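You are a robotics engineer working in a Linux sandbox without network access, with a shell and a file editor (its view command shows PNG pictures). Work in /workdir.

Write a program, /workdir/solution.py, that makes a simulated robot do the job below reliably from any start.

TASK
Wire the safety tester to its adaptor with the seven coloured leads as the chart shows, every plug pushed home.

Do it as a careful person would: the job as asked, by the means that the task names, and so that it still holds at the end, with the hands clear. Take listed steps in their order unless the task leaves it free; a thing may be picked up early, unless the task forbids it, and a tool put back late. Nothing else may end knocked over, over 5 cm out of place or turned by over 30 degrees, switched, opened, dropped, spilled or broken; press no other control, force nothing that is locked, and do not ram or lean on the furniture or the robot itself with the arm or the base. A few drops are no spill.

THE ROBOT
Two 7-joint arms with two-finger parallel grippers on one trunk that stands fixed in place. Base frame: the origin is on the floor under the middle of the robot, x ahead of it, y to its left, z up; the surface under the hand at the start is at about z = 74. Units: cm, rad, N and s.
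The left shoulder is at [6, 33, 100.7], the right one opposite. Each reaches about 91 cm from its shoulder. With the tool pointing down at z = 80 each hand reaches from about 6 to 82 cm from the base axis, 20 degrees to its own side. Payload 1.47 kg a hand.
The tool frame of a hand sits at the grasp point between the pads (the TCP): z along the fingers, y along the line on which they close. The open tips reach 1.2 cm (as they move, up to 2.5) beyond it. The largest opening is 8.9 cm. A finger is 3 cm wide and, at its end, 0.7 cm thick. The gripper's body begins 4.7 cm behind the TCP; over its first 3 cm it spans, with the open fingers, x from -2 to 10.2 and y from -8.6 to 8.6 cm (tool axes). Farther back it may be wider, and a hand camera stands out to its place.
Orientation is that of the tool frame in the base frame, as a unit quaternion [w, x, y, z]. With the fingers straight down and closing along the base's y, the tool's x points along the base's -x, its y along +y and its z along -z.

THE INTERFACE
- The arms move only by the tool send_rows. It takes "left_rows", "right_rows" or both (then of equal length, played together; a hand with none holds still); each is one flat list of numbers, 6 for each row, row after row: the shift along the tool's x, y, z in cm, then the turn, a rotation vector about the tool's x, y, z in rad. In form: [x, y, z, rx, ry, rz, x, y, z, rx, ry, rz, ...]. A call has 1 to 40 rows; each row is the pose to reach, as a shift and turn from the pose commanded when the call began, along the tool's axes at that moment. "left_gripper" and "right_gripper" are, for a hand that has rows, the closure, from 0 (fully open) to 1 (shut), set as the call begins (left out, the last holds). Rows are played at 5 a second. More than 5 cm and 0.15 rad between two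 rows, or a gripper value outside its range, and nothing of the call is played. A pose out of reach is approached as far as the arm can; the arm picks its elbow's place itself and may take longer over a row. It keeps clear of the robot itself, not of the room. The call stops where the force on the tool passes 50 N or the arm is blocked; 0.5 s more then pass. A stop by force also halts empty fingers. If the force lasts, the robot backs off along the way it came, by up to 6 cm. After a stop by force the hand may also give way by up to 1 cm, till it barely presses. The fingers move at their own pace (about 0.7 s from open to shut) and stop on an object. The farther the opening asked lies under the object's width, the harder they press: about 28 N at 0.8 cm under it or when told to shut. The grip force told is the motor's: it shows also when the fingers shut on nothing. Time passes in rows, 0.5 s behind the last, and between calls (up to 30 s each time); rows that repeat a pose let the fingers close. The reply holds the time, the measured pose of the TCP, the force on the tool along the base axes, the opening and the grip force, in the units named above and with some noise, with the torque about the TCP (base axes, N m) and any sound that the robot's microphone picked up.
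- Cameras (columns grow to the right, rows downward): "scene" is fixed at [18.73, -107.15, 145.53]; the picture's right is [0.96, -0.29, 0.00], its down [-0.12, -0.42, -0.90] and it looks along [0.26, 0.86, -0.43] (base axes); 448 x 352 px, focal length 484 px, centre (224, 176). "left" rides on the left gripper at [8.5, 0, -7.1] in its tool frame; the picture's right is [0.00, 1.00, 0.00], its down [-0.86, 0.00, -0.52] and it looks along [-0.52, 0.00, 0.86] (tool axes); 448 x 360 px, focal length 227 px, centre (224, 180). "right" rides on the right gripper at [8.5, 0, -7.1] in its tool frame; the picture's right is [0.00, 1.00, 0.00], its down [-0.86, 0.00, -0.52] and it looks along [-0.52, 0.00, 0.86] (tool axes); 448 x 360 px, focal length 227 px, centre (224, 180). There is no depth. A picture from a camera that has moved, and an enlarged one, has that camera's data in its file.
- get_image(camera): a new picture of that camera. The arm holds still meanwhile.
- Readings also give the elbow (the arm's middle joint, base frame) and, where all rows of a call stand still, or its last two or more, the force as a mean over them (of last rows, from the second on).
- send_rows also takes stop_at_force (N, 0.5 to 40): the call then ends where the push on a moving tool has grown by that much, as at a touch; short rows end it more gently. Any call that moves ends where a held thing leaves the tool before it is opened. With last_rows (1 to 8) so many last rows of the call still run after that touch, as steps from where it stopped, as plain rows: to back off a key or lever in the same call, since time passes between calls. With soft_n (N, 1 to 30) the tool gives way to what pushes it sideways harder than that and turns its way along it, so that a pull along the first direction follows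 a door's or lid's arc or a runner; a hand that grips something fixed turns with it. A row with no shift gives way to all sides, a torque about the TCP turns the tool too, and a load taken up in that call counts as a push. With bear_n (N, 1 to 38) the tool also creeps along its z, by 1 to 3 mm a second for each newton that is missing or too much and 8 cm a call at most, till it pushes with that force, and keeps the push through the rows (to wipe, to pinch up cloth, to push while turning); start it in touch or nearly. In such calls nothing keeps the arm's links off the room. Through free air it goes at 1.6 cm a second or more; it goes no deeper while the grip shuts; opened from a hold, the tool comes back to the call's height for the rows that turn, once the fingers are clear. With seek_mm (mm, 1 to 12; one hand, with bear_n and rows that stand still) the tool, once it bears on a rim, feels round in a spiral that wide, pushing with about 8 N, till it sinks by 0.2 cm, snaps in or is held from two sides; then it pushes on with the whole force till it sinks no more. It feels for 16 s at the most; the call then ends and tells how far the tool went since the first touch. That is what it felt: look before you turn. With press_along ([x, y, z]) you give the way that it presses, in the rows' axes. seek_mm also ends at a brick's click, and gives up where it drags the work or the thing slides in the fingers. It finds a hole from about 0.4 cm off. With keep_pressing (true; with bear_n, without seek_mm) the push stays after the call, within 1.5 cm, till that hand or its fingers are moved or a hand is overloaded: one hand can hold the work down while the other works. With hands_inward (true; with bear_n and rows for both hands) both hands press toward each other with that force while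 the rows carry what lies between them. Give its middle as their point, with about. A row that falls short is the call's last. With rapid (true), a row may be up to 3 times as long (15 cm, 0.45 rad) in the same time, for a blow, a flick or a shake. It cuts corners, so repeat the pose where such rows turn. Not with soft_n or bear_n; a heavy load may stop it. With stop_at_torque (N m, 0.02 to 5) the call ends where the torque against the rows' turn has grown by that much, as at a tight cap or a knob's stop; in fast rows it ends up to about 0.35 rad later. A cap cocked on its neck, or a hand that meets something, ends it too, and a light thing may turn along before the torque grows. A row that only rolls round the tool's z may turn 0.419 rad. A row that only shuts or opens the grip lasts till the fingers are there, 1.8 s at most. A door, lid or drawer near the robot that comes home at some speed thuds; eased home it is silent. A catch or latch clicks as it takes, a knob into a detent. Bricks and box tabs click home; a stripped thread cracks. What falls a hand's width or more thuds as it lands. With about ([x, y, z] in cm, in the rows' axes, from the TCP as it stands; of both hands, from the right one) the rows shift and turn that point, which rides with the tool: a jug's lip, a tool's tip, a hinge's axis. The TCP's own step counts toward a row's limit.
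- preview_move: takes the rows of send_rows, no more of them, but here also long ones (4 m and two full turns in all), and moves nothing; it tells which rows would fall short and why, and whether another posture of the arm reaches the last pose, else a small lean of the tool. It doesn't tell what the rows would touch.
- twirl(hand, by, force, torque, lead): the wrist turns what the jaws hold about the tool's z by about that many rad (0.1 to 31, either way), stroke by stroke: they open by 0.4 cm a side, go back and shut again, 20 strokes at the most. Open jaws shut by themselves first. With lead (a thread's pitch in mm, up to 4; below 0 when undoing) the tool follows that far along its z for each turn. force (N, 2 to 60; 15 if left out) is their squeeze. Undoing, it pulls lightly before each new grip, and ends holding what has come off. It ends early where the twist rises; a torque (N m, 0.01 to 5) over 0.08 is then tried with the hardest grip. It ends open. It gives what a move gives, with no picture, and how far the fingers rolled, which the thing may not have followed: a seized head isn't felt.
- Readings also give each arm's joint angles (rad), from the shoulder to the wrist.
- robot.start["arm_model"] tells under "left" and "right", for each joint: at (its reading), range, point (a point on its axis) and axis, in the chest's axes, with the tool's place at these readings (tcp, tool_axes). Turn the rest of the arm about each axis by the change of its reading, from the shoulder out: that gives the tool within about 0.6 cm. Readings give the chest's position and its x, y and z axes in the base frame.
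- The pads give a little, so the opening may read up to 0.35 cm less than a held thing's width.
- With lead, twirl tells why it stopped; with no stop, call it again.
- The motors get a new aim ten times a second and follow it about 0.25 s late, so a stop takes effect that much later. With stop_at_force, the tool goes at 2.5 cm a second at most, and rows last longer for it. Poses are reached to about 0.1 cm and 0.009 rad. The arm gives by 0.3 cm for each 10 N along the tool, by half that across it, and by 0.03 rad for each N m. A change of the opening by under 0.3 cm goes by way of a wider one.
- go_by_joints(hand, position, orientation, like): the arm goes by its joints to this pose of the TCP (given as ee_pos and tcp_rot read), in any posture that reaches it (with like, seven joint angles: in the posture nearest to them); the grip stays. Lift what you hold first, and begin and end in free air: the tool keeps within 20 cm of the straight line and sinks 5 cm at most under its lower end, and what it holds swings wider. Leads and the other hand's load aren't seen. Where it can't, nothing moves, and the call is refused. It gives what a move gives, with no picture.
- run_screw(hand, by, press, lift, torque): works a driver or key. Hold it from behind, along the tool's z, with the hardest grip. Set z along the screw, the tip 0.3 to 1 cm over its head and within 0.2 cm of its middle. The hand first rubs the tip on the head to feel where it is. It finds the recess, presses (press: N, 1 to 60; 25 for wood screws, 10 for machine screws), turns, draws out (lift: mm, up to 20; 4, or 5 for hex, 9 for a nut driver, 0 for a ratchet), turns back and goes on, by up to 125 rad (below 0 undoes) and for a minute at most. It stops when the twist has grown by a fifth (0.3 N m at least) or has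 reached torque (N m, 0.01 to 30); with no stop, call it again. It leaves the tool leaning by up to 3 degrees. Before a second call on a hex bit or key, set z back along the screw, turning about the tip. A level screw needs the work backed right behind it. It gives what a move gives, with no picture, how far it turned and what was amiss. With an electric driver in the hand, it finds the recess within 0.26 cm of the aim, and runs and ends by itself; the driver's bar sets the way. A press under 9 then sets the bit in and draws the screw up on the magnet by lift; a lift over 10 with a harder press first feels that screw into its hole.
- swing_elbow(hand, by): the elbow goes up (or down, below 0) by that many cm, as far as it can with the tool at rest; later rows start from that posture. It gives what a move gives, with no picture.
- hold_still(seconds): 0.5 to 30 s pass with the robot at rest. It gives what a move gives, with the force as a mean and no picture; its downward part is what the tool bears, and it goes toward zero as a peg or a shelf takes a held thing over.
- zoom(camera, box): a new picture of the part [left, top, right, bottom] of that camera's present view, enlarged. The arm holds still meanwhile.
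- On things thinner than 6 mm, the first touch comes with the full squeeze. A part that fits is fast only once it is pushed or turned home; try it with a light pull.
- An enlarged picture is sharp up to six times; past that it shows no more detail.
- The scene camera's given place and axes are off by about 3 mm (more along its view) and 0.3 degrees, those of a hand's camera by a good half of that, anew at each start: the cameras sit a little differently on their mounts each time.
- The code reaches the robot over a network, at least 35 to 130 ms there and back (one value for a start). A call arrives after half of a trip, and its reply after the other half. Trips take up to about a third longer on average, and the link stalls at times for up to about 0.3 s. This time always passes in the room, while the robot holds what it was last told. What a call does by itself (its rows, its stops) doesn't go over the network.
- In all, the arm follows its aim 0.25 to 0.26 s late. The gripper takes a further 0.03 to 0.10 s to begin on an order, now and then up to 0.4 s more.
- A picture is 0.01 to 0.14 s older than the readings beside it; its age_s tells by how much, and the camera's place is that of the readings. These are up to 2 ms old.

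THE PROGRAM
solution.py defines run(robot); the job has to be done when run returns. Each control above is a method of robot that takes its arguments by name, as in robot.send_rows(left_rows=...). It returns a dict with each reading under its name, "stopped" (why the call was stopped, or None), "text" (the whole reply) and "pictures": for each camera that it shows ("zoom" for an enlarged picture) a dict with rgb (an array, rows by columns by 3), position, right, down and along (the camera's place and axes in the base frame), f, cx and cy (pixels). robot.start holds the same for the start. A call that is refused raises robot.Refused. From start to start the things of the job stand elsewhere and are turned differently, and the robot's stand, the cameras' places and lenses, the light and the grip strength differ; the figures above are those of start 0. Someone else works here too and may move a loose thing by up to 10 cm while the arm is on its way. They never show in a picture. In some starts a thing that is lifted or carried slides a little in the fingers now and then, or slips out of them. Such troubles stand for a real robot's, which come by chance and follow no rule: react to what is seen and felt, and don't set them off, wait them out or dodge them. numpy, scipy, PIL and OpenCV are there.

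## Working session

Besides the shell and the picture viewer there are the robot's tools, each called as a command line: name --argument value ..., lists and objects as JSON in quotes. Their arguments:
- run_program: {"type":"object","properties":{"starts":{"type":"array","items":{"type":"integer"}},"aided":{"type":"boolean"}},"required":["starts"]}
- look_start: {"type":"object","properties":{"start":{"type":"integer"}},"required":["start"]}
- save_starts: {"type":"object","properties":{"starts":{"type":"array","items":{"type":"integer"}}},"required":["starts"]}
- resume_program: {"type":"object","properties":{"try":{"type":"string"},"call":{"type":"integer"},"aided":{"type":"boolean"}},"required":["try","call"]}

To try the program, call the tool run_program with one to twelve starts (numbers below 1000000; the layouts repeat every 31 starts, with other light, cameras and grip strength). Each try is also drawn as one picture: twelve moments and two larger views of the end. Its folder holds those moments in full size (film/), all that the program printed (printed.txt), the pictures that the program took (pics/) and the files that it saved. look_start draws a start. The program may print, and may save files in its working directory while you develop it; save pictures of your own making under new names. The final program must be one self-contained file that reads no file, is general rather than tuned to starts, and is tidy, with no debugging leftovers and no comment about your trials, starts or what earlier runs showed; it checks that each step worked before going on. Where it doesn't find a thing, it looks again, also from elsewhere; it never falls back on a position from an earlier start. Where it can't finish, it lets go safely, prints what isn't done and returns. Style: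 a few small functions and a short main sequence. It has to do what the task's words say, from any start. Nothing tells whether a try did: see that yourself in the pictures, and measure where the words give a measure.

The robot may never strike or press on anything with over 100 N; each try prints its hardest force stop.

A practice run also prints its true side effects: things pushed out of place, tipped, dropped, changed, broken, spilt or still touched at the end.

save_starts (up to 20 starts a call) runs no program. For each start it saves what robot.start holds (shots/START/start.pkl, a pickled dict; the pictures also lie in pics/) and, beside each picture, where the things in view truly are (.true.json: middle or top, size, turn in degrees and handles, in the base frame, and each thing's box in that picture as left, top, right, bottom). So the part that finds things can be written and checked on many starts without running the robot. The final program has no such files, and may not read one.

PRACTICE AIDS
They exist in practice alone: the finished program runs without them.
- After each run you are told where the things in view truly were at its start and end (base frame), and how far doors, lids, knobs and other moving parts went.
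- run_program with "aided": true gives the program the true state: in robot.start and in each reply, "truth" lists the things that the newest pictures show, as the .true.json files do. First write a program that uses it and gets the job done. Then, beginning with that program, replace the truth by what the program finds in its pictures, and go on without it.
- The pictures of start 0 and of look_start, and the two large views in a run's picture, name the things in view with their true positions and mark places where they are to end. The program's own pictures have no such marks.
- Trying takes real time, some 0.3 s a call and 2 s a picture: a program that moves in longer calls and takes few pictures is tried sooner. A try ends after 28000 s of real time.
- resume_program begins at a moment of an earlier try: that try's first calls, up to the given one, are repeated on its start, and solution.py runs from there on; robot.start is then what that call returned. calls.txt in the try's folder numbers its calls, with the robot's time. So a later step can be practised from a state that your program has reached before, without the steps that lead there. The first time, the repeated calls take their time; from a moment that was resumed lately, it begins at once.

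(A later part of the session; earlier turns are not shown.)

```bash
cd /workdir && cat src/50_job.py
```

```text
# ---------------------------------------------------------------- the job

SURVEY_ZOOMS = ([15, 25, 240, 206], [208, 25, 433, 206])
HOVER_ZOOM, GRIP_ZOOM, SOCKET_ZOOM = [112, 60, 336, 240], [149, 170, 299, 290], [140, 105, 308, 240]

# Where the hands watch the bench from: how far before the panels, how far to each side, at what lean.
VIEWPOINTS = ((29, 21, 0.2), (26, 32, 0.25), (27, 19, -0.05))
MAX_STEPS, MAX_SWINGS, PATIENCE = 100, 6, 9


def locate_boxes(arms):
    """Spots both boxes from afar, then measures each with the camera of the hand on its side."""
    for x, spread, lean in ((44, 15, 0.45), (38, 20, 0.5), (50, 16, 0.55)):
        arms.move_both({hand: [pose_at((x, SIDE[hand] * spread, CLEAR_Z + 3), 0, lean)] for hand in HANDS}, WORK_GAP)
        boxes = spot_boxes([arms.look(hand, [0, 0, 448, 360]) for hand in HANDS])
        for hand in HANDS if boxes else ():
            arms.approach(hand, pose_at(boxes[hand].middle + (-16, 0, 11.5), 0, 0.65))
            boxes[hand] = measure_box(arms.look(hand, SOCKET_ZOOM), boxes[hand])
        if boxes and all(boxes.values()):
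            return boxes
    return None


class Wiring:
    """The state of the job and the steps that advance it."""

    def __init__(self, arms, boxes):
        self.arms, self.boxes = arms, boxes
        self.middle = (boxes["left"].middle + boxes["right"].middle) / 2
        self.order, self.away = [], {}
        self.swings, self.stalls, self.laid, self.tangled = Counter(), Counter(), Counter(), set()
        self.tried = {colour: [] for colour in CHART}

    def open_sides(self, colour):
        return [side for side in SIDE if colour not in self.boxes[side].filled]

    def missing(self):
        return [(colour, side) for colour in CHART for side in self.open_sides(colour)]

    # Looking

    def survey(self, back, spread, lean):
        arms, (x, y, _) = self.arms, self.middle
        watch = {hand: eased(hand, pose_at((x - back, y + SIDE[hand] * spread, SURVEY_Z), 0, lean)) for hand in HANDS}
        arms.move_both({hand: [arms.raised(hand), watch[hand]] for hand in HANDS}, WORK_GAP)
        arms.mend_posture(watch)
        views = [arms.look(hand, zoom, self.boxes.values()) for hand in HANDS for zoom in SURVEY_ZOOMS]
        return Sight(views, (x - 46, y - 60), (x + 16, y + 56))

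    def loose(self, sight, colour):
        plugs = [plug for plug in sight.plugs(colour) if tries_at(self.tried[colour], plug.at) < 3]
        return plugs[:len(self.open_sides(colour))]

    def inspect(self, hand, pose, zoom):
        return Sight([self.arms.look(hand, zoom, self.boxes.values())], pose[:2] - 12, pose[:2] + 12, close=True)

    def hover(self, hand, pose):
        """Looks at the bench from just above a grip."""
        self.arms.approach(hand, at_height(pose, CLEAR_Z), at_height(pose, HOVER_Z), gap=WORK_GAP)
        return self.inspect(hand, pose, HOVER_ZOOM)

    # Choosing

    def wired(self):
        return [colour for colour in CHART if not self.open_sides(colour)]

    def queue(self):
        return list(filter(self.open_sides, self.order))

    def ahead_of(self, colour):
        return self.queue()[:self.queue().index(colour)]

    def errands(self, sight, colour, plugs, away=0):
        """Allots a lead's loose plugs to the boxes, the one farther left to the tester."""
        ends = dict(zip(self.open_sides(colour), sorted(plugs, key=lambda plug: -plug.at[1])))
        pair = {side: ends.get(side) or self.boxes[side].plug(colour) for side in SIDE}
        earlier = self.wired() + self.ahead_of(colour)
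        return [Errand(sight, self.boxes, plug, side, pair[OTHER[side]], earlier, self.tried[colour], away)
                for side, plug in ends.items()]

    def clearing_errand(self, sight):
        """The outermost plug that has to be swung aside for a lead that goes in before its own, if any."""
        for colour in self.queue()[::-1]:
            away = self.away[colour]
            errands = self.errands(sight, colour, self.loose(sight, colour), away)[::away]
            rooms = [clearance(self.boxes, self.ahead_of(colour), errand.plug.at) for errand in errands]
            if min(rooms, default=np.inf) < TOO_NEAR and self.swings[colour] < MAX_SWINGS:
                self.swings[colour] += 1
                return errands[0] if rooms[0] < TOO_NEAR + OUTER else errands[-1]
        return None

    def wiring_errand(self, sight):
        """The next lead's plug to move now. If one isn't seen from anywhere, its cable's end stands in."""
        colour = self.queue()[0]
        sides = self.open_sides(colour)
        if self.stalls[colour] % PATIENCE == 0:
            self.tried[colour].clear()
        self.stalls[colour] += 1
        for viewpoint in VIEWPOINTS[1:]:
            if len(self.loose(sight, colour)) < len(sides):
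                sight = self.survey(*viewpoint)
        plugs = self.loose(sight, colour)
        if len(plugs) < len(sides):
            plugs.append(sight.far_end(colour, plugs[0].at if plugs else self.boxes[OTHER[sides[0]]].socket(colour)))
            NOTE('far end', colour, plugs[-1] and (plugs[-1].at, plugs[-1].yaw))
        return max(self.errands(sight, colour, filter(None, plugs)), default=None, key=lambda errand: (
            (errand.plug.match > 0) == self.stalls[colour] % 2, errand.ready,
            -errand.failures - (0 if errand.ready else self.laid[colour, errand.side]),
            apart(errand.plug.at, errand.socket)))

    # Handling

    def step(self):
        """Moves one plug: out of an earlier lead's way, home if it can go there, else to a better place."""
        sight = self.survey(*VIEWPOINTS[0])
        plugs = [plug for colour in CHART for plug in self.loose(sight, colour)]
        NOTE('loose', ' '.join('%s(%.0f,%.0f %.1f m%.1f)' % (p.colour[:3], *p.at[:2], p.yaw, p.match) for p in plugs))
        if not self.order:
            self.order, self.away = wiring_order(self.boxes, plugs)
            NOTE('order', self.order, self.away)
        self.order.sort(key=lambda colour: self.stalls[colour] // (2 * PATIENCE))
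        self.tangled |= {plug.colour for plug in plugs if clearance(self.boxes, self.wired(), plug.at) < 1}
        errand = self.clearing_errand(sight) or self.wiring_errand(sight)
        if errand and not self.fetch(errand):
            errand.tried.append(errand.plug.at)

    def fetch(self, errand, looks=2):
        """Takes a close look at a plug and delivers it; true if it went home.

        A hemmed-in plug is first drawn back a little, then gripped as best it can be, then drawn far out.
        """
        NOTE('advance', errand.colour, errand.side, errand.plug.at, '%.2f' % errand.plug.yaw, 'ready', errand.ready, errand.grip(), errand.takers, 'stalls', self.stalls[errand.colour], 'fails', errand.failures, 'for', self.queue()[0], 'tangled', errand.colour in self.tangled)
        if not errand.plug.match or not errand.grip() or errand.failures > 1:
            self.draw_out(errand, short=errand.plug.match > 0 and not errand.failures)
            return False
        hand, flip = errand.grip()
        close = self.hover(hand, eased(hand, grip_on(errand.plug, flip)))
        plug = min(close.plugs(errand.colour), key=lambda seen: apart(seen.at, errand.plug.at), default=None)
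        if plug is None or apart(plug.at, errand.plug.at) > 3.5:
            NOTE('moved', plug and (plug.at, plug.yaw))
            return False
        if apart(plug.at, errand.plug.at) > 2 or abs(wrap(plug.yaw - errand.plug.yaw)) > 0.5:
            NOTE('moved', plug and (plug.at, plug.yaw))
            return looks > 1 and self.fetch(errand.revised(plug), looks - 1)
        grips = {hold: eased_grip(hand, plug, flip, hold) for hold in HOLDS}
        hold = min((hold for hold in HOLDS if hold == HOLDS[0] or fits(hand, grips[hold], self.boxes)),
                   key=lambda hold: hindrance(close, plug, hold))
        NOTE('close', plug.at, '%.2f m%.2f' % (plug.yaw, plug.match), 'hold', hold, 'hindrance', [hindrance(close, plug, h) for h in HOLDS])
        if hindrance(close, plug, hold) and not errand.failures:
            self.draw_out(errand.revised(plug), short=True)
            return False
        return self.deliver(errand, hand, grips[hold], flip, hold)

    def deliver(self, errand, hand, grip, flip, hold):
        """Takes a plug to its socket if it can go there from this grip, else to a better place; true if home."""
        if not self.take(hand, grip, flip, hold, errand.colour):
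            self.arms.let_go(hand)
            return False
        if hold == HOLDS[0] and errand.direct(hand, flip) and self.plug_in(hand, errand.colour, errand.side):
            return True
        self.lay_down(hand, errand.resting_pose(hand, flip, hold), grip, flip)
        self.laid[errand.colour, errand.side] += not errand.away
        return False

    def take(self, hand, grip, flip, hold, colour):
        """Grips a plug, checks its width and colour and slides it out from under anything on its other end."""
        if not within(self.arms.close_on(hand, grip), BODY_WIDTH, BODY_DIAGONAL):
            return False
        out = np.cos(flip) * np.sign(hold)
        self.arms.wary = colour in self.tangled
        return (has_colour(self.inspect(hand, grip, GRIP_ZOOM), colour, grip, flip, hold)
                and self.arms.move(hand, shifted(grip, 2 * out, up=0.6), shifted(grip, 3 * out, up=3), step=2))

    def carry(self, hand, goal, height, run_in=0.0):
        """Takes what a hand holds over to a pose, above the other plugs and well in front of the boxes.

        A tangled lead is kept low, so that it lifts no other.
        """
        here, lane = self.arms.goal[hand], self.middle[0] - 10
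        height = LOW_Z if self.arms.wary else height
        over = [eased(hand, pose_at((min(pose[0], lane), pose[1], height), pose[3]))
                for pose in (here, shifted(goal, -run_in))]
        lifted = at_height(here, max(height - 4, here[2] + 1.5))
        return self.arms.approach(hand, lifted, *over, shifted(goal, up=1.5), goal, step=3.2)

    def lay_down(self, hand, pose, origin, flip):
        """Lays the held plug at a pose, trailing its cable; if that won't let it get there, back where it was."""
        arms, run_in = self.arms, 4 * np.cos(flip)
        for place in (pose, origin):
            if place is not None and arms.holds(hand) and self.carry(hand, shifted(place, up=2), HOVER_Z, run_in):
                break
        NOTE('lay_down', place, 'gap %.2f' % arms.gap(hand), place is pose)
        arms.set_down(hand)

    def plug_in(self, hand, colour, side):
        """Feels the held plug into its socket and pushes until it snaps; else backs off with it."""
        arms, box = self.arms, self.boxes[side]
        seat = grip_on(box.plug(colour))
        ready = shifted(seat, -PIN - 0.8, up=0.1)
        if not self.carry(hand, ready, CLEAR_Z) or arms.gap(hand) < BODY_WIDTH[0]:
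            NOTE('lost on the way gap %.2f' % arms.gap(hand), arms.reading[f"{hand}_force"])
            return False
        arms.trim(hand, ready)
        if not arms.insert(hand, seat):
            arms.look(hand, [168, 215, 280, 305])  # DEV
            arms.move(hand, shifted(ready, -1), step=1.5)
            return False
        NOTE('seated', (arms.pose(hand) - seat)[:4])
        box.middle[1] += 0.7 * np.clip(arms.pose(hand)[1] - seat[1], -0.2, 0.2)
        box.filled.add(colour)
        self.stalls[colour] -= self.stalls[colour] % PATIENCE
        arms.let_go(hand, RELEASE_GAP)
        return True

    def draw_out(self, errand, short):
        """Pulls a plug that can't be gripped into the open by a free stretch of its cable."""
        pinches = errand.pinches(13 if short else 27)[:8]
        places = errand.tow_places(short)
        tows = ((pinch, errand.tow(places, *pinch)) for pinch in pinches)
        pinch, path = next((tow for tow in tows if tow[1]), (None, None))
        NOTE('draw_out', errand.colour, len(pinches), pinch, path and path[-1])
        if path is None:
            return
        arms, (hand, spot, _, _) = self.arms, pinch
        pose = pinch_near(self.hover(hand, spot), errand.colour, hand, spot, self.boxes)
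        held = pose is not None and within(arms.close_on(hand, pose), (CABLE_WIDTH, BODY_WIDTH[1]))
        arms.wary = True
        if not (held and arms.approach(hand, *path, step=1.5)):
            errand.tried.append(spot[:3])
        NOTE('towed', held, 'evidence %.2f' % (pose is not None), arms.pose(hand), arms.reading['stopped'])
        arms.let_go(hand)

    def press_home(self, box, colour):
        """Takes hold of a plug that went in and presses it home; false if a deeper grip doesn't find it either."""
        arms, seat = self.arms, grip_on(box.plug(colour))
        hand = takers(seat)[0]
        arms.approach(hand, arms.raised(hand), at_height(seat, CLEAR_Z), gap=RELEASE_GAP)
        for depth in (0, 0.5):
            there = arms.close_on(hand, shifted(seat, up=-depth)) > BODY_WIDTH[0]
            if there and arms.holds(hand):
                arms.press(hand, seat, FIRM)
            NOTE('press', colour, box.side, 'gap %.2f' % arms.gap(hand), (arms.pose(hand) - seat)[:4])
            arms.let_go(hand, RELEASE_GAP)
            if there:
                return True
        return False

    def press_all(self):
        """Presses each plug that went in; one that is gone counts as loose again."""
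        for box in self.boxes.values():
            for colour in sorted(box.filled, key=lambda colour: box.socket(colour)[1]):
                if not self.press_home(box, colour):
                    box.filled.remove(colour)

    def complete(self):
        """Works until all plugs are in; goes over them then, and whenever one may have been pulled."""
        for _ in range(MAX_STEPS):
            if any(self.arms.gap(hand) < CABLE_WIDTH for hand in HANDS):
                print("A gripper doesn't open any more.")
                return
            if self.missing() and not self.arms.strained:
                self.step()
                continue
            self.arms.strained = False
            self.press_all()
            if not (self.missing() or self.arms.strained):
                return


def run(robot):
    arms, job = Arms(robot), None
    try:
        arms.mend_posture(REST)
        boxes = locate_boxes(arms)
        if boxes:
            job = Wiring(arms, boxes)
            job.complete()
    except robot.Refused as refusal:
        print("The robot refused a move:", refusal)
    arms.park()
    if job is None:
        print("Not done: the tester and the adaptor weren't found.")
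    elif job.missing():
        print("Not plugged in:", ", ".join(f"{colour} at the {BOX_NAME[side]}" for colour, side in job.missing()))
    else:
        print("All fourteen plugs are home.")
```

```bash
cd /workdir && cat src/40_plan.py
```

```text
# ---------------------------------------------------------------- planning

GRIPPER_SHAPE = np.vstack([corners((-1.6, 1.6), (-2.7, 2.7), (-2.5, 0)),
                           corners((-1, 1), (-6.5, -4.5, 4.5, 6.5), 4.2),
                           corners((-3, 0, 2.3), span(-5.2, 5.2, 2.6), (4.5, 8)),
                           corners((-10.3, -7, 3.5, 5.7), (-2, 0, 2), 7.6),
                           corners((-10.3, -7), (-1.5, 1.5), 4.7)])
SOCKET_ROOM = 8.0

# How near to a wired lead a loose plug may not stay, how far from it that plug is laid, and how
# much farther the outer one of a pair.
TOO_NEAR, ROOMY, OUTER = 3.5, 5.0, 4.5


def fits(hand, pose, boxes):
    """Whether a hand gets to a pose on the bench without touching a box or the plugs in it."""
    shape = pose[:3] + GRIPPER_SHAPE @ turned(pose[3]).T
    return reaches(hand, pose) and all(
        box.distance(shape).min() > 0.5 and all(apart(pose[:3], box.socket(lead)) > SOCKET_ROOM for lead in box.filled)
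        for box in boxes.values())


def grip_on(plug, flip=0.0, hold=HOLDS[0]):
    """The pose that holds a plug by its body, with the fingertips over lying cables."""
    return pose_at(plug.place((hold, 0, PICK_Z - PLUG_Z)), plug.yaw + flip)


def eased_grip(hand, plug, flip, hold):
    """That grip for a hand: if it has to be askew, it is turned about the part of the plug between the pads."""
    return shifted(eased(hand, grip_on(plug, flip, hold / 2)), np.cos(flip) * hold / 2)


def ways_to(pose, boxes, skew=MOST_SKEW):
    """The ways to put a hand on a pose, as (hand, pose, flip): if need be a little askew or turned about."""
    ways = []
    for flip in (0, np.pi):
        for hand in sorted(HANDS, key=lambda hand: bearing(hand, pose)[1]):
            near = eased(hand, pose + (0, 0, 0, flip, 0))
            if abs(near[3] - pose[3] - flip) < skew and fits(hand, near, boxes):
                ways.append((hand, near, flip))
    return ways


def takers(seat):
    """The hands that reach a seated plug, the nearer first."""
    hands = sorted(HANDS, key=lambda hand: bearing(hand, seat)[1])
    return hands[:1] + [hand for hand in hands[1:] if bearing(hand, seat)[1] < reach(seat[2]) - 1.5]


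def neighbours(sight, plug):
    return [other for colour in CHART for other in sight.plugs(colour) if apart(other.at, plug.at) > 0.9]


def hindrance(sight, plug, hold):
    """How much hinders a grip on that part of a plug: cables across it, a twin's too, and plugs under a fingertip."""
    top = np.vstack([corners(span(-1.1, 1.1, 0.1), (-0.25, 0, 0.25), 0.55), corners(span(-2.8, -1.8, 0.05), 0, 0.1)])
    covered = top[sight.foreign(plug.colour, plug.place(top)) > 0.6, 0]
    on_body, in_grip = np.sum(covered > -BODY_HALF), np.sum(np.abs(covered - hold) < 1.9)
    along = span(-3.7, 2.3, 0.6)
    others = [other.place(corners(along, 0, 0)) for other in neighbours(sight, plug)]
    local = np.abs((np.reshape(others, (-1, len(along), 3)) - plug.place((hold, 0, 0))) @ turned(plug.yaw))
    near = (local[..., 0] < 1.8) & (local[..., 1] < np.where(along < -BODY_HALF, 1.0, 2.55))
    return (on_body > 3) + 2 * (in_grip // 4) + near.sum()


def has_colour(sight, colour, grip, flip, hold):
    """Whether the plug in a grip shows this lead's colour rather than another's."""
    held = Plug(colour, shifted(grip, -hold * np.cos(flip), up=PLUG_Z - PICK_Z)[:3], grip[3] + flip)
    top = held.place(np.vstack([corners(span(-1.3, 1, 0.1), 0, 0.55), corners(span(-2.6, -1.4, 0.1), 0, 0.25)]))
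    own = sight.share(colour, top) + sight.share("grey", top) * (colour in MAY_LOOK_GREY)
    NOTE('held own %.2f' % ((own - sight.foreign(colour, top)).mean() + 0.25))
    return (own - sight.foreign(colour, top)).mean() > 0.15


def clutter(sight, colour, pose):
    """The share of the bench between and under the fingers that cables take, but for the one along their middle."""
    window = corners(span(-1.8, 1.8, 0.15), span(-2, 2, 0.15), CABLE_Z - pose[2])
    points = pose[:3] + window @ turned(pose[3]).T
    return (sight.share("leads", points) - sight.share(colour, points) * (np.abs(window[:, 1]) < 0.7) > 0.5).mean()


def follow(sight, plug):
    """Points a cm apart on a plug's cable, each with the way back and for how many cm it was only guessed."""
    at, yaw, turns, guessed = plug.place((-2.3, 0, CABLE_Z - PLUG_Z)), plug.yaw, span(-0.6, 0.6, 0.06), 0
    while True:
        rays = at - np.array([np.outer(span(0.4, 2.4, 0.2), heading(yaw + turn)) for turn in turns])
        evidence = sight.share(plug.colour, rays).mean(1) - 0.2 * turns ** 2
        guessed += evidence.max() < 0.1
        yaw += turns[evidence.argmax()]
        at = at - heading(yaw)
        yield at, yaw, guessed


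def pinch_near(sight, colour, hand, pose, boxes):
    """The pose near a given one that has a cable, and no other, along the fingers; None if there is none."""
    def score(offset):
        near = shifted(pose, *offset[:2]) + (0, 0, 0, offset[2], 0)
        line = near[:3] + corners(span(-1.2, 1.2, 0.2), 0, CABLE_Z - PINCH_Z) @ turned(near[3]).T
        return sight.share(colour, line).mean() - 3 * clutter(sight, colour, near) - 0.05 * np.linalg.norm(offset), near

    scored = map(score, corners((-1.5, 0, 1.5), span(-2.7, 2.7, 0.18), span(-0.6, 0.6, 0.3)))
    return next((near for value, near in sorted(scored, key=lambda pair: -pair[0])
                 if value > 0.15 and fits(hand, near, boxes)), None)


def drape(boxes, colour):
    """Points that fill the part of the bench which a lead's cable encloses once both its plugs are in."""
    first, last = (boxes[side].socket(colour) for side in SIDE)
    sag = 0.59 * np.sqrt(CABLE ** 2 - apart(first, last) ** 2)
    t = span(0, 1, 0.025)[:, None]
    row = first + (last - first) * t * t * (3 - 2 * t)
    return np.vstack(np.linspace(row, row - (3.5 + 3 * sag * t * (1 - t)) * heading(0), 16))[:, :2]


def clearance(boxes, colours, points):
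    """How far points lie from what these leads enclose, and from the room a hand needs at their sockets."""
    clear = np.full(points.shape[:-1], np.inf)
    for colour in colours:
        clear = np.min([clear, KDTree(drape(boxes, colour)).query(points[..., :2])[0],
                        *(apart(points, box.socket(colour)) - 5 for box in boxes.values())], 0)
    return clear


def leeway(plug, socket, side, points):
    """How far points lie beside the way that a plug's cable takes to its socket, toward the other box."""
    way = socket - plug.place((-LEG, 0, 0))
    slope = way[1] / max(way[0], 15)
    offset = socket[1] - points[..., 1]
    return np.minimum(SIDE[side] * (offset + slope * (points[..., 0] - socket[0])) / np.hypot(1, slope),
                      SIDE[side] * offset + 3.5)


def inside_out(row):
    """Every order that begins anywhere in a row and goes on with the next one to either side."""
    if len(row) == 1:
        return [row]
    return [order + row[:1] for order in inside_out(row[1:])] + [order + row[-1:] for order in inside_out(row[:-1])]


def wiring_order(boxes, plugs):
    """The order of the leads that takes the least swinging aside, and to which side each gives way."""
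    middle = np.mean([box.middle[1] for box in boxes.values()])
    lane = {colour: np.mean([plug.place((-LEG / 2, 0, 0))[1] - middle for plug in plugs if plug.colour == colour]
                            or np.inf) for colour in CHART}
    buries = {colour: [plug for plug in plugs if clearance(boxes, [colour], plug.at) < TOO_NEAR] for colour in CHART}

    def sides(order):
        return {colour: 1 if lane[colour] > lane[order[0]] else -1 for colour in order}

    def effort(order):
        swung = {plug.colour for place, colour in enumerate(order) for plug in buries[colour]
                 if plug.colour in order[place + 1:]}
        loads = [sum(max(40 - away * lane[colour], 10) for colour in swung if sides(order)[colour] == away)
                 for away in (1, -1)]
        return np.linalg.norm(loads) + 0.1 * sum(abs(lane[colour]) for colour in order[:2])

    order = min(inside_out(sorted(CHART, key=lane.get)), key=effort)
    return order, sides(order)


def tries_at(tried, at):
    return sum(apart(spot, at) < 2 for spot in tried)


class Errand:
    """A loose plug with the box that it belongs in, its lead's other plug and the leads that go in before.

    With a side to give way to (1 or -1), the plug is to be swung out of their way rather than put in.
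    Spots where the lead was already tried in vain are shunned.
    """

    def __init__(self, sight, boxes, plug, side, partner, earlier, tried, away=0):
        self.sight, self.boxes, self.plug, self.side, self.partner = sight, boxes, plug, side, partner
        self.colour, self.earlier, self.tried, self.away = plug.colour, earlier, tried, away
        self.socket, self.anchor = boxes[side].socket(plug.colour), plug.place((-LEG, 0, 0))
        self.takers = HANDS if away else takers(grip_on(boxes[side].plug(self.colour)))
        self.ready = (not away and apart(partner.at, self.socket) < SLACK
                      and leeway(plug, self.socket, side, partner.at) > 1.5)
        self.failures = tries_at(tried, plug.at)

    def revised(self, plug):
        return Errand(self.sight, self.boxes, plug, self.side, self.partner, self.earlier, self.tried, self.away)

    def direct(self, hand, flip):
        return self.ready and hand in self.takers and not flip

    def grip(self):
        """The best way to take the plug, as (hand, flip); None if there is none."""
        ways = [(hand, flip) for hand, _, flip in ways_to(grip_on(self.plug), self.boxes)]
        return min(ways, default=None, key=lambda way: self.takers.index(way[0]) if self.direct(*way) else 2)

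    def course(self, points):
        """The way from the cable's anchor to points."""
        return np.arctan2(points[..., 1] - self.anchor[1], points[..., 0] - self.anchor[0])

    def open_places(self, toll, neatness):
        """Bare spots that no earlier lead will bury, the best first; neat ones leave the cable stretched."""
        sight, outward = self.sight, SIDE[self.side]
        taken = cv2.blur(sight.plan("leads") - 0.7 * sight.plan(self.colour), (31, 21))[::4, ::4]
        grid, margin = sight.grid[::4, ::4], sight.margin[::4, ::4]
        depth, y, leg = self.socket[0] - grid[..., 0], grid[..., 1], apart(grid, self.anchor)
        poses = (*np.moveaxis(grid, -1, 0), self.course(grid))
        wants = [(3, ROOMY + OUTER * (outward == self.away) - clearance(self.boxes, self.earlier, grid)),
                 (0.3, 9 - margin), (3, 5 - margin), (0.5, 12 - depth), (2, outward * (self.partner.at[1] - y) + 3),
                 (0.5, apart(grid, self.partner.at) - SLACK + 2), (0.6 * neatness, LEG - 1 - leg),
                 (0.2 * neatness, leg - LEG - 1),
                 (20 * neatness, -np.max([wrist_turn(taker, poses) for taker in self.takers], 0)),
                 *((2, 5.5 - apart(grid, other.at)) for other in neighbours(sight, self.plug)),
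                 *((1.5, 5 - apart(grid, spot)) for spot in self.tried)]
        if self.away:
            wants += [(1, self.away * (self.plug.at[1] - y)),
                      (15 * neatness, outward * wrap(self.course(self.partner.at) - self.course(grid)) + 0.2)]
        else:
            other = OTHER[self.side]
            wants += [(2, 5.5 - leeway(self.partner, self.boxes[other].socket(self.colour), other, grid))]
        unmet = sum(weight * np.maximum(lack, 0) for weight, lack in wants)
        cost = unmet + 20 * taken + toll * apart(grid, self.plug.at)
        return grid.reshape(-1, 3)[np.argsort(cost, axis=None)[:1500]]

    def resting_pose(self, hand, flip, hold):
        """Where a hand lays the plug down so that it can be taken to its socket from there."""
        for at in self.open_places(0.12, 1):
            for most in (1.3, 1.0, 0.7, 0.4, 0):
                laid = Plug(self.colour, at, np.clip(self.course(at), -most, most))
                pose = grip_on(laid, flip, hold)
                if (fits(hand, pose, self.boxes) and wrist_turn(hand, pose) > EASY_TURN
                        and any(reaches(taker, shifted(grip_on(laid), 3)) for taker in self.takers)):
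                    return pose
        return None

    def pinches(self, most):
        """Free stretches of the cable up to that far behind the plug, as (hand, pose, flip, length)."""
        options = []
        for length, (at, yaw, guessed) in zip(range(3, most), follow(self.sight, self.plug)):
            pose = pose_at((*at[:2], PINCH_Z), yaw)
            cost = (60 * clutter(self.sight, self.colour, pose) + 0.2 * abs(length - 4) + 4 * guessed
                    + 3 * max(3 - self.sight.margin_at(at), 0) + 6 * tries_at(self.tried, at))
            options += [(cost + 0.3 * way[2], *way, length) for way in ways_to(pose, self.boxes)]
        return [option[1:] for option in sorted(options, key=lambda option: option[0])]

    def tow_places(self, short):
        """Where to trail the plug: just a little back along its cable, or out to a bare spot."""
        if short:
            turns = sorted(span(-1.2, 1.2, 0.2), key=abs)
            places = [self.plug.at - far * heading(self.plug.yaw + turn) for far in (4, 6, 8) for turn in turns]
            others = neighbours(self.sight, self.plug)
            return [at for at in places if all(apart(at, other.at) > 3.5 for other in others)]
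        return [at for at in self.open_places(0.15, 0) if apart(at, self.plug.at) > (6 if self.plug.match else 12)]

    def tow(self, places, hand, pinch, flip, length):
        """The way of a hand that trails the plug, on that length of its cable, to the first place that will do."""
        start = eased(hand, shifted(pinch, -2 * np.cos(flip), up=2))
        for at in places:
            way = self.plug.at - at
            laid = Plug(self.colour, at, np.arctan2(way[1], way[0]))
            end = pose_at(laid.place((-length, 0, start[2] - PLUG_Z)), laid.yaw + flip)
            if self.sight.margin_at(end) < 3 or not ways_to(grip_on(laid), self.boxes, skew=0.05):
                continue
            path = glide(hand, start, end, 6)
            if abs(path[-1, 3] - path[0, 3]) < 2.5 and all(fits(hand, pose, self.boxes) for pose in (*path, end)):
                return [start, shifted(end, up=-0.7)]
        return None
```

```bash
cd /workdir && cat src/10_head.py src/20_see.py
```

```text
"""Wires the safety tester to its adaptor with the seven leads.

The leads lie in a row and are wired from the inside of that row outward. Plugs that an earlier
lead's cable would bury are first swung aside. Each plug is found with the hand cameras, carried
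over and pushed in until it snaps home. One that no single hand can take all the way is passed on
over the bench, a hemmed-in one is drawn into the open. At the end every plug is pressed once more.
Lengths are in cm and angles in rad; a hand's pose is (x, y, z, yaw, lean).
"""
from collections import Counter
from contextlib import suppress
from functools import cached_property

import cv2
import numpy as np
from scipy.ndimage import map_coordinates, maximum_filter
from scipy.optimize import least_squares
from scipy.sparse.csgraph import breadth_first_order, minimum_spanning_tree
from scipy.spatial import KDTree
from scipy.spatial.transform import Rotation

# The chart: each lead's socket on the tester (L N PE HV RET TA TB) and on the adaptor (1 to 7).
TESTER = ("L", "N", "PE", "HV", "RET", "TA", "TB")
CHART = {"brown": ("L", 3), "blue": ("N", 1), "green": ("PE", 5), "red": ("HV", 2),
         "black": ("RET", 7), "yellow": ("TA", 4), "white": ("TB", 6)}
HANDS = ("left", "right")
SIDE = {"left": 1, "right": -1}
OTHER = {"left": "right", "right": "left"}

# The boxes.
BENCH_Z = 74.0
SOCKET_PITCH, SOCKET_RISE, ROW_OFFSET = 2.8, 4.5, 12.0
SOCKET_Z = BENCH_Z + SOCKET_RISE
BOX_NAME = {"left": "tester", "right": "adaptor"}
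BOX_HEIGHT = {"left": 12.2, "right": 9.0}
BOX_HALF_WIDTH, BOX_DEPTH = 11.3, 17.0

# A plug, measured from the middle of its body.
BODY_HALF, PIN = 1.38, 1.5
PLUG_Z, CABLE_Z = BENCH_Z + 0.6, BENCH_Z + 0.25

# The lead colours and bare metal, as log ratios of red, green and blue to the bench's wood.
TINTS = {"brown": (-0.13, -0.47, -0.57), "blue": (-1.02, -0.32, 0.54), "green": (-0.87, 0.13, -0.20),
         "red": (0.22, -0.79, -0.61), "black": (-0.95, -0.82, -0.58), "yellow": (0.30, 0.27, -0.68),
         "white": (0.30, 0.42, 0.66), "grey": (-0.22, -0.12, 0.06)}
MAY_LOOK_GREY, MAY_GLEAM = ("black", "white"), ("brown", "blue", "green", "black")
GAMMA = 2.2
WOOD_HUE = (0.15, -0.28)                       # log ratios of its red and blue to its green
BRIGHTEST, BURNT = np.log(np.float32([259, 252]))   # a channel's top level, and where it begins to clip

# The gripper.
FULL_OPENING, FINGER_REACH = 8.9, 2.5
WORK_GAP, RELEASE_GAP, WIDE_GAP = 2.4, 2.0, 6.0
CABLE_WIDTH, BODY_WIDTH, BODY_DIAGONAL = 0.1, (1.0, 1.35), (1.6, 1.8)
HOLDS = (-1.3, -2.0, 0.0, 1.9)   # where along a plug it may be gripped; only the first gets it into a socket
PICK_Z = BENCH_Z + FINGER_REACH + 0.4
PINCH_Z = BENCH_Z + FINGER_REACH + 0.12
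LOW_Z, HOVER_Z, CLEAR_Z, SURVEY_Z = BENCH_Z + 10, BENCH_Z + 12.5, BENCH_Z + 17, BENCH_Z + 36

# Forces in N: one that ends a guarded move before a plug can pop out, and two that seat a plug.
GENTLE, FIRM, HARD = 5, 17, 22

# A cable's length, how far apart its plugs may be before one drags the other, and how far behind
# a plug it stays put when the plug is swung.
CABLE, SLACK, LEG = 43.0, 39.0, 17.0

# The arms, with the tool pointing down.
SHOULDER, NEAREST = (6.0, 33.0), 24.0
EASY_TURN, MOST_TURN, MOST_SKEW = 0.15, 4.5, 0.3
EASY_POSTURE = [0.35, -0.6, 0.25, 2.2, 0.1, 1.5, -2.6]


def heading(yaw):
    return np.array([np.cos(yaw), np.sin(yaw), 0.0])


def turned(yaw, pitch=0.0):
    """Axes that point along yaw, raised at the front by pitch."""
    c, s, p, q = np.cos(yaw), np.sin(yaw), np.cos(pitch), np.sin(pitch)
    return np.array([[c * p, -s, -c * q], [s * p, c, -s * q], [q, 0.0, p]])


def wrap(angle):
    return (angle + np.pi) % (2 * np.pi) - np.pi


def lattice(xs, ys, zs):
    return np.stack(np.meshgrid(xs, ys, zs, indexing="ij"), -1).astype(float)


def corners(xs, ys, zs):
    return lattice(xs, ys, zs).reshape(-1, 3)


def span(low, high, step):
    return np.linspace(low, high, round((high - low) / step) + 1)


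def within(value, *ranges):
    return any(low < value < high for low, high in ranges)


def apart(a, b):
    return np.linalg.norm((np.asarray(a) - b)[..., :2], axis=-1)



# ---------------------------------------------------------------- pictures

class View:
    """A hand camera's picture, with the part that the fingers and the boxes leave free."""

    def __init__(self, picture, pose, gap, boxes=()):
        self.rgb = np.asarray(picture["rgb"], np.float32)
        self.origin = np.array(picture["position"], float)
        self.axes = np.array([picture[k] for k in ("right", "down", "along")], float)
        self.focal = picture["f"]
        self.centre = np.array([picture["cx"], picture["cy"]]) - 0.5
        self.clear = np.ones(self.rgb.shape[:2], np.float32)
        for part in finger_parts(gap):
            self.hide(self.clear, pose[:3] + part @ turned(pose[3], pose[4]).T)
        self.open = self.clear.copy()
        for part in (part for box in boxes for part in box.parts()):
            self.hide(self.open, part)
        self.inset = cv2.distanceTransform(np.pad(self.open, 1).astype(np.uint8), cv2.DIST_L2, 3)[1:-1, 1:-1]

    def project(self, points):
        local = (np.asarray(points, float) - self.origin) @ self.axes.T
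        return self.centre + self.focal * local[..., :2] / np.maximum(local[..., 2:], 1.0)

    def hide(self, mask, points):
        cv2.fillConvexPoly(mask, cv2.convexHull(np.round(self.project(points)).astype(np.int32)), 0)

    def sample(self, image, points):
        u, v = np.moveaxis(self.project(points), -1, 0)
        return map_coordinates(image, [v, u], order=1)

    def sharpness(self, points):
        """Pixels to a cm at these points; less near the rim of the free part, 0 beyond it."""
        scale = self.focal / np.linalg.norm(points - self.origin, axis=-1)
        return scale * np.minimum(self.sample(self.inset, points) / 30, 1)

    @cached_property
    def shares(self):
        return classify(self.rgb, self.open > 0, self.focal / 20)


def finger_parts(gap):
    """Convex parts of both fingers and their linkage, in the axes of turned()."""
    parts = [corners((-2.2, 2.0), (-12, 12), (3.6, 5.0))]
    for side in (1, -1):
        across = side * (gap / 2 + np.array([-0.2, 0.95, 1.45, 2.2, 4.2]))
        parts += [corners((-1.65, 1.65), across[[0, 1]], (-2.65, 2.0)),
                  corners((-1.6, 1.6), across[[0, 2]], (-0.9, 2.0)),
                  np.vstack([corners((-1.9, 1.9), across[[0, 3]], (0.4,)),
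                             corners((-2.0, 2.0), across[[0, 4]], (4.0,))])]
    return parts


def chroma(logs):
    return np.stack([logs[0] - logs[1], logs[2] - logs[1]])


def unclipped(logs):
    """Fills in red and green, where they are burnt out, as wood would have them."""
    red, green, blue = logs
    green = np.where(green > BURNT, np.maximum(green, blue - WOOD_HUE[1]), green)
    red = np.where(red > BURNT, np.maximum(red, green + WOOD_HUE[0]), red)
    return np.stack([red, green, blue])


def wood_colour(logs, usable, reach):
    """The colour that bare wood has around each pixel."""
    hue = chroma(logs)
    woody = usable & (np.abs(hue[0] - WOOD_HUE[0]) < 0.15) & (np.abs(hue[1] - WOOD_HUE[1]) < 0.17)
    woody &= (logs[1] > 3.9) & (logs[2] < BURNT)
    if woody.sum() > 100:
        woody &= np.linalg.norm(hue - np.median(hue[:, woody], 1)[:, None, None], axis=0) < 0.08

    def blurred(image):
        small = cv2.resize(image, None, fx=0.25, fy=0.25, interpolation=cv2.INTER_AREA)
        return cv2.resize(cv2.GaussianBlur(small, (0, 0), reach / 4), image.shape[::-1]) + 0.01 * image.mean()

    weight = woody.astype(np.float32) + 1e-6
    return np.stack([blurred(plane * weight) / blurred(weight) for plane in logs])


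def appearances():
    """How things may look, as (name, tint, part of the pixel, likelihood): plain, half on wood, or glossy."""
    yield "wood", np.zeros(3), 1.0, 1.0
    for name, tint in TINTS.items():
        yield name, np.array(tint), 1.0, 1.0
        yield name, np.log((1 + np.exp(tint)) / 2), 0.5, 0.25
        if name in MAY_GLEAM:
            sheen = GAMMA * np.array(TINTS["white"]) + np.log(0.14)
            yield name, np.logaddexp(GAMMA * np.array(tint), sheen) / GAMMA, 1.0, 0.4


def classify(rgb, usable, reach):
    """How much of each pixel is each tint, judged against the wood to cancel light and colour cast."""
    logs = np.moveaxis(np.log(cv2.GaussianBlur(rgb, (0, 0), 0.6) + 4), -1, 0).copy()
    wood = wood_colour(unclipped(logs), usable, reach)
    logs = np.maximum(logs, np.minimum(unclipped(logs), wood + 0.05))
    ceiling = np.maximum(logs, BRIGHTEST)
    glaring_wood = ((logs[:2] > BRIGHTEST).all(0) & (logs[2] < BURNT)).astype(np.float32)
    shares = {name: 0.0 for name in (*TINTS, "wood")}
    for name, tint, part, likelihood in appearances():
        tint = tint.astype(np.float32)
        miss = logs - np.minimum(wood + tint[:, None, None], ceiling)
        light = miss.mean(0)
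        shade = {"wood": 0.3, "white": 0.22, "grey": 0.2}.get(name, 0.4)
        spread = float(0.05 + 0.14 * np.linalg.norm(chroma(tint)) + 0.13 * tint.mean() ** 2)
        cost = np.maximum(-light / shade, light / 0.2) ** 2 + (chroma(miss) ** 2).sum(0) / spread ** 2
        odds = (likelihood + 6 * glaring_wood if name == "wood" else likelihood) * (1 + cost / 12) ** -8
        shares[name] += odds * part
        shares["wood"] += odds * (1 - part)
    total = sum(shares.values())
    shares = {name: value / total for name, value in shares.items()}
    return {**shares, "leads": sum(shares[colour] for colour in CHART)}


# ---------------------------------------------------------------- the boxes

class Box:
    """The tester or the adaptor, given by the middle and the yaw of its row of sockets."""

    def __init__(self, side, middle, yaw=0.0):
        self.side, self.middle, self.yaw = side, np.array(middle, float), yaw
        self.filled = set()

    def place(self, local):
        return self.middle + np.asarray(local, float) @ turned(self.yaw).T

    def sockets(self):
        return self.place(corners(0, SOCKET_PITCH * np.arange(3, -4, -1), 0))

    def socket(self, colour):
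        name, number = CHART[colour]
        return self.sockets()[TESTER.index(name) if self.side == "left" else number - 1]

    def plug(self, colour):
        """A lead's plug as it sits when it is home."""
        return Plug(colour, self.socket(colour) - BODY_HALF * heading(self.yaw), self.yaw)

    def parts(self):
        """Convex outlines of the case and of the plugs in it."""
        half, top = BOX_HALF_WIDTH + 0.3, BOX_HEIGHT[self.side] + 0.3 - SOCKET_RISE
        case = self.place(corners((-0.3, BOX_DEPTH), (-half, half), (-SOCKET_RISE, top)))
        return [case] + [self.plug(colour).place(1.6 * BODY_SHAPE) for colour in self.filled]

    def distance(self, points):
        local = (points - self.middle) @ turned(self.yaw)
        beyond = np.stack([np.abs(local[..., 0] - BOX_DEPTH / 2) - BOX_DEPTH / 2,
                           np.abs(local[..., 1]) - BOX_HALF_WIDTH,
                           local[..., 2] + SOCKET_RISE - BOX_HEIGHT[self.side]], -1)
        return np.linalg.norm(np.maximum(beyond, 0), axis=-1)


def spot_boxes(views):
    """Rough places of both boxes: where fourteen dark discs stand in line on a light panel."""
    grid = lattice(span(44, 82, 0.25), span(-48, 52, 0.2), SOCKET_Z)[:, :, 0]
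    discs, seen = 0.0, 1e-3
    for view in views:
        light = np.log(view.rgb.mean(-1) + 10)
        inside = np.max([view.sample(light, grid + (0, *at))
                         for at in ((0.5, 0), (-0.5, 0), (0, 0.5), (0, -0.5))], 0)
        around = np.min([view.sample(light, grid + (0, *at)) for at in ((1.4, 0), (-1.4, 0), (0, -1.3))], 0)
        free = view.sample(view.clear, grid)
        discs, seen = discs + free * np.clip(around - inside, -0.1, 0.6), seen + free
    steps = [round((SIDE[side] * ROW_OFFSET + k * SOCKET_PITCH) / 0.2) for side in SIDE for k in range(-3, 4)]
    score = np.mean([np.roll(discs / seen, -step, 1) for step in steps], 0)
    i, j = np.unravel_index(score.argmax(), score.shape)
    if score[i, j] < 0.15:
        return None
    return {side: Box(side, grid[i, j] + (0, SIDE[side] * ROW_OFFSET, 0)) for side in SIDE}


def measure_box(view, box):
    """Fits the row of sockets to a close picture; None if the picture doesn't bear it out."""
    grey = view.rgb.mean(-1)
    patch = corners(0, *[span(-1.2, 1.2, 0.04)] * 2) @ turned(box.yaw).T
    pixels = []
    for socket in box.sockets():
        for _ in range(6):
            level = view.sample(grey, socket + patch)
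            dark, light = np.percentile(level, (10, 80))
            weight = np.clip((0.7 * light + 0.3 * dark - level) / (0.4 * (light - dark) + 1), 0, 1)
            weight *= np.linalg.norm(patch, axis=1) < 0.92
            socket = socket + weight @ patch / (weight.sum() + 1e-6)
        pixels.append(view.project(socket))
    fit = least_squares(lambda p: (view.project(Box(box.side, p[:3], p[3]).sockets()) - pixels).ravel(),
                        [*box.middle, box.yaw])
    error = np.abs(fit.fun).max() * np.linalg.norm(box.middle - view.origin) / view.focal
    if error > 0.12 or np.linalg.norm(fit.x[:3] - box.middle) > 1.5:
        return None
    return Box(box.side, (*fit.x[:2], SOCKET_Z), fit.x[3])


# ---------------------------------------------------------------- the leads

class Plug:
    """The middle of a plug's body, the way its pin points and how well a picture bore that out."""

    def __init__(self, colour, at, yaw, match=0.0):
        self.colour, self.at, self.yaw, self.match = colour, np.array(at, float), wrap(yaw), match

    def place(self, local):
        return self.at + np.asarray(local, float) @ turned(self.yaw).T


def cone(start, end, first, last):
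    ring = np.array([(0, np.cos(a), np.sin(a)) for a in np.arange(8) * np.pi / 4])
    return np.vstack([ring * first + (start, 0, 0), ring * last + (end, 0, 0)])


BODY_SHAPE = corners((-BODY_HALF, BODY_HALF), (-0.58, 0.58), (-0.55, 0.55))
COLOURED_SHAPE = (BODY_SHAPE, cone(-BODY_HALF, -2.15, 0.38, 0.27), cone(-2.15, -3.6, 0.19, 0.19))
PIN_SHAPE = cone(BODY_HALF, BODY_HALF + PIN, 0.18, 0.15)
FIT_STEPS = (0.3, 0.3, 0.16)


class Patch:
    """A square of a picture, seen as from straight above, on which a plug's outline is tried."""
    CELL, SIZE = 0.07, 160

    def __init__(self, view, at, colour):
        self.view, self.at, self.colour = view, np.array(at, float), colour
        steps = (np.arange(self.SIZE) - self.SIZE / 2) * self.CELL
        self.grid = self.at + lattice(steps, steps, 0)[:, :, 0]
        seen = view.sample(view.open, self.grid)
        own, leads, grey = (seen * view.sample(view.shares[name], self.grid) for name in (colour, "leads", "grey"))
        self.body = own - (seen - leads) - 0.3 * (leads - own) + grey * (colour in MAY_LOOK_GREY)
        self.pin = 0.5 * grey - own

    def cover(self, parts, *plugs):
        mask = np.zeros((self.SIZE, self.SIZE), np.uint8)
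        for points in (plug.place(part) for plug in plugs for part in parts):
            rays = points - self.view.origin
            flat = self.view.origin + rays * (self.at[2] - self.view.origin[2]) / rays[:, 2:] - self.at
            cells = (flat[:, 1::-1] / self.CELL + self.SIZE / 2) * 16
            cv2.fillConvexPoly(mask, cv2.convexHull(cells.astype(np.int32)), 1, shift=4)
        return mask

    def posed(self, places):
        return [Plug(self.colour, (x, y, self.at[2]), yaw) for x, y, yaw in np.reshape(places, (-1, 3))]

    def score(self, places):
        """How well plugs at these places, each as x, y and yaw, explain the picture together."""
        plugs = self.posed(places)
        body = self.cover(COLOURED_SHAPE, *plugs)
        return self.body[body > 0].sum() + self.pin[self.cover([PIN_SHAPE], *plugs) > body].sum()

    def rated(self, places):
        """Plugs whose match is near 1 where the body is filled with the colour and the surroundings are not."""
        plugs = self.posed(places)
        near = cv2.dilate(self.cover([BODY_SHAPE], *plugs), np.ones((7, 7)))
        for plug in plugs:
            body = self.cover([BODY_SHAPE], plug)
            core, far = cv2.erode(body, np.ones((3, 3))), cv2.dilate(body, np.ones((21, 21)))
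            plug.match = self.body[core > 0].mean() - np.maximum(self.body[far > near], 0).mean()
        return plugs

    def fit(self):
        """The plug that best explains the middle of the square."""
        rough = max((np.array([*self.at[:2], yaw]) for yaw in np.arange(16) * np.pi / 8), key=self.score)
        starts = [rough + shift * heading(rough[2]) + (0, 0, flip) for shift in (-0.5, 0.5) for flip in (0, np.pi)]
        return self.rated(max(climb(self.score, start, FIT_STEPS) for start in starts)[1])[0]

    def candidates(self, count):
        """The best places for a single plug anywhere in the square, as score, x, y and yaw."""
        found = []
        for model in self.posed([(*self.at[:2], yaw) for yaw in np.arange(32) * np.pi / 16]):
            scores = sum(cv2.filter2D(worth, -1, self.cover(parts, model).astype(np.float32))
                         for worth, parts in ((self.body, COLOURED_SHAPE), (self.pin, [PIN_SHAPE])))
            peaks = np.argwhere(scores == maximum_filter(scores, 9))
            found += [(scores[i, j], *self.grid[i, j, :2], model.yaw) for i, j in peaks]
        return np.array(sorted(found)[-count:])

    def fit_twins(self, plug):
        """Two plugs in touch if they explain much more than a fitted one does, else that one."""
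        tries = self.candidates(60)
        covers = np.array([self.cover(COLOURED_SHAPE, one).ravel() for one in self.posed(tries[:, 1:])], np.float32)
        together = tries[:, :1] + tries[:, 0] - covers * np.maximum(self.body, 0).ravel() @ covers.T
        pair = tries[list(np.unravel_index(together.argmax(), together.shape)), 1:]
        value, places = climb(self.score, pair.ravel(), FIT_STEPS * 2)
        return self.rated(places) if value > 1.45 * self.score([*plug.at[:2], plug.yaw]) else [plug]


def climb(score, start, steps):
    """Pattern search for the highest score, with the steps halved three times."""
    best, value = np.array(start, float), score(start)
    for halving in range(4):
        for _ in range(8):
            before = value
            for step in np.vstack([np.diag(steps), -np.diag(steps)]) / 2 ** halving:
                tried = score(best + step)
                if tried > value:
                    best, value = best + step, tried
            if value == before:
                break
    return value, tuple(best)


def distinct(fits):
    """The fits that are borne out and don't overlap a better one, the best first."""
    found = []
    for plug in sorted(fits, key=lambda plug: -plug.match):
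        if plug.match > 0.35 and all(apart(plug.at, other.at) > 0.9 for other in found):
            found.append(plug)
    return found


class Sight:
    """What several views show together; each point is taken from the one that shows it best."""
    CELL = 0.2

    def __init__(self, views, low, high, close=False):
        self.views, self.close, self.found = views, close, {}
        self.grid = lattice(*(span(a, b, self.CELL) for a, b in zip(low, high)), PLUG_Z)[:, :, 0]

    def best(self, points):
        """The number of the best view of each point, -1 if none shows it."""
        return np.argmax([np.full(points.shape[:-1], 1e-3)] + [view.sharpness(points) for view in self.views], 0) - 1

    def share(self, name, points, best=None):
        best = self.best(points) if best is None else best
        shares = np.zeros(best.shape, np.float32)
        for number, view in enumerate(self.views):
            shares[best == number] = view.sample(view.shares[name], points[best == number])
        return shares

    def foreign(self, colour, points):
        return self.share("leads", points) - self.share(colour, points)

    @cached_property
    def source(self):
        return self.best(self.grid)

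    def plan(self, name):
        return self.share(name, self.grid, self.source)

    @cached_property
    def bench(self):
        """The cells of the wooden top, the leads on it included; a close look shows nothing else."""
        if self.close:
            return np.ones(self.source.shape, np.uint8)
        wood = cv2.morphologyEx((self.plan("wood") > 0.6).astype(np.uint8), cv2.MORPH_OPEN, np.ones((15, 15)))
        if wood.any():
            cv2.fillConvexPoly(wood, cv2.convexHull(cv2.findNonZero(wood)), 1)
        return wood

    @cached_property
    def margin(self):
        """How far each cell lies inside the bench's edge; below 0 beyond it."""
        bench = np.pad(self.bench, 1)
        inside, outside = (cv2.distanceTransform(part, cv2.DIST_L2, 3) for part in (bench, 1 - bench))
        return (inside - outside)[1:-1, 1:-1] * self.CELL

    def margin_at(self, at):
        return map_coordinates(self.margin, ((at[:2] - self.grid[0, 0, :2]) / self.CELL)[:, None], order=0)[0]

    def patch(self, colour, at):
        return Patch(self.views[max(self.best(at[None])[0], 0)], at, colour)

    def plugs(self, colour):
        """The plugs of a colour that lie on the bench, the best match first; a single one may touch its twin."""
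        if colour not in self.found:
            tint = cv2.GaussianBlur(self.plan(colour) * self.bench, (0, 0), 2.4)
            seeds = np.argwhere((tint == maximum_filter(tint, 9)) & (tint > 0.45))
            seeds = sorted(map(tuple, seeds), key=lambda seed: -tint[seed])[:6]
            found = distinct([self.patch(colour, self.grid[seed]).fit() for seed in seeds])
            if found and all(apart(plug.at, found[0].at) < 4 for plug in found):
                found = distinct(self.patch(colour, found[0].at).fit_twins(found[0])) or found
            self.found[colour] = found
        return self.found[colour]

    def far_end(self, colour, start):
        """Where a cable, traced from near a point across its gaps, ends: as a plug that points on."""
        cable = cv2.blur(self.plan(colour) * self.bench, (3, 3))[::3, ::3] > 0.25
        points = self.grid[::3, ::3][cable][:2000]
        points = points[(apart(points[:, None], points) < 2).sum(1) > 3]
        if len(points) < 8:
            return None
        gaps = apart(points[:, None], points)
        tree = minimum_spanning_tree(np.where(gaps < 15, gaps, 0))
        last = breadth_first_order(tree, apart(points, start).argmin(), directed=False)[0][-1]
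        way = points[last] - points[gaps[last] < 4].mean(0)
        return Plug(colour, points[last], np.arctan2(way[1], way[0]))
```

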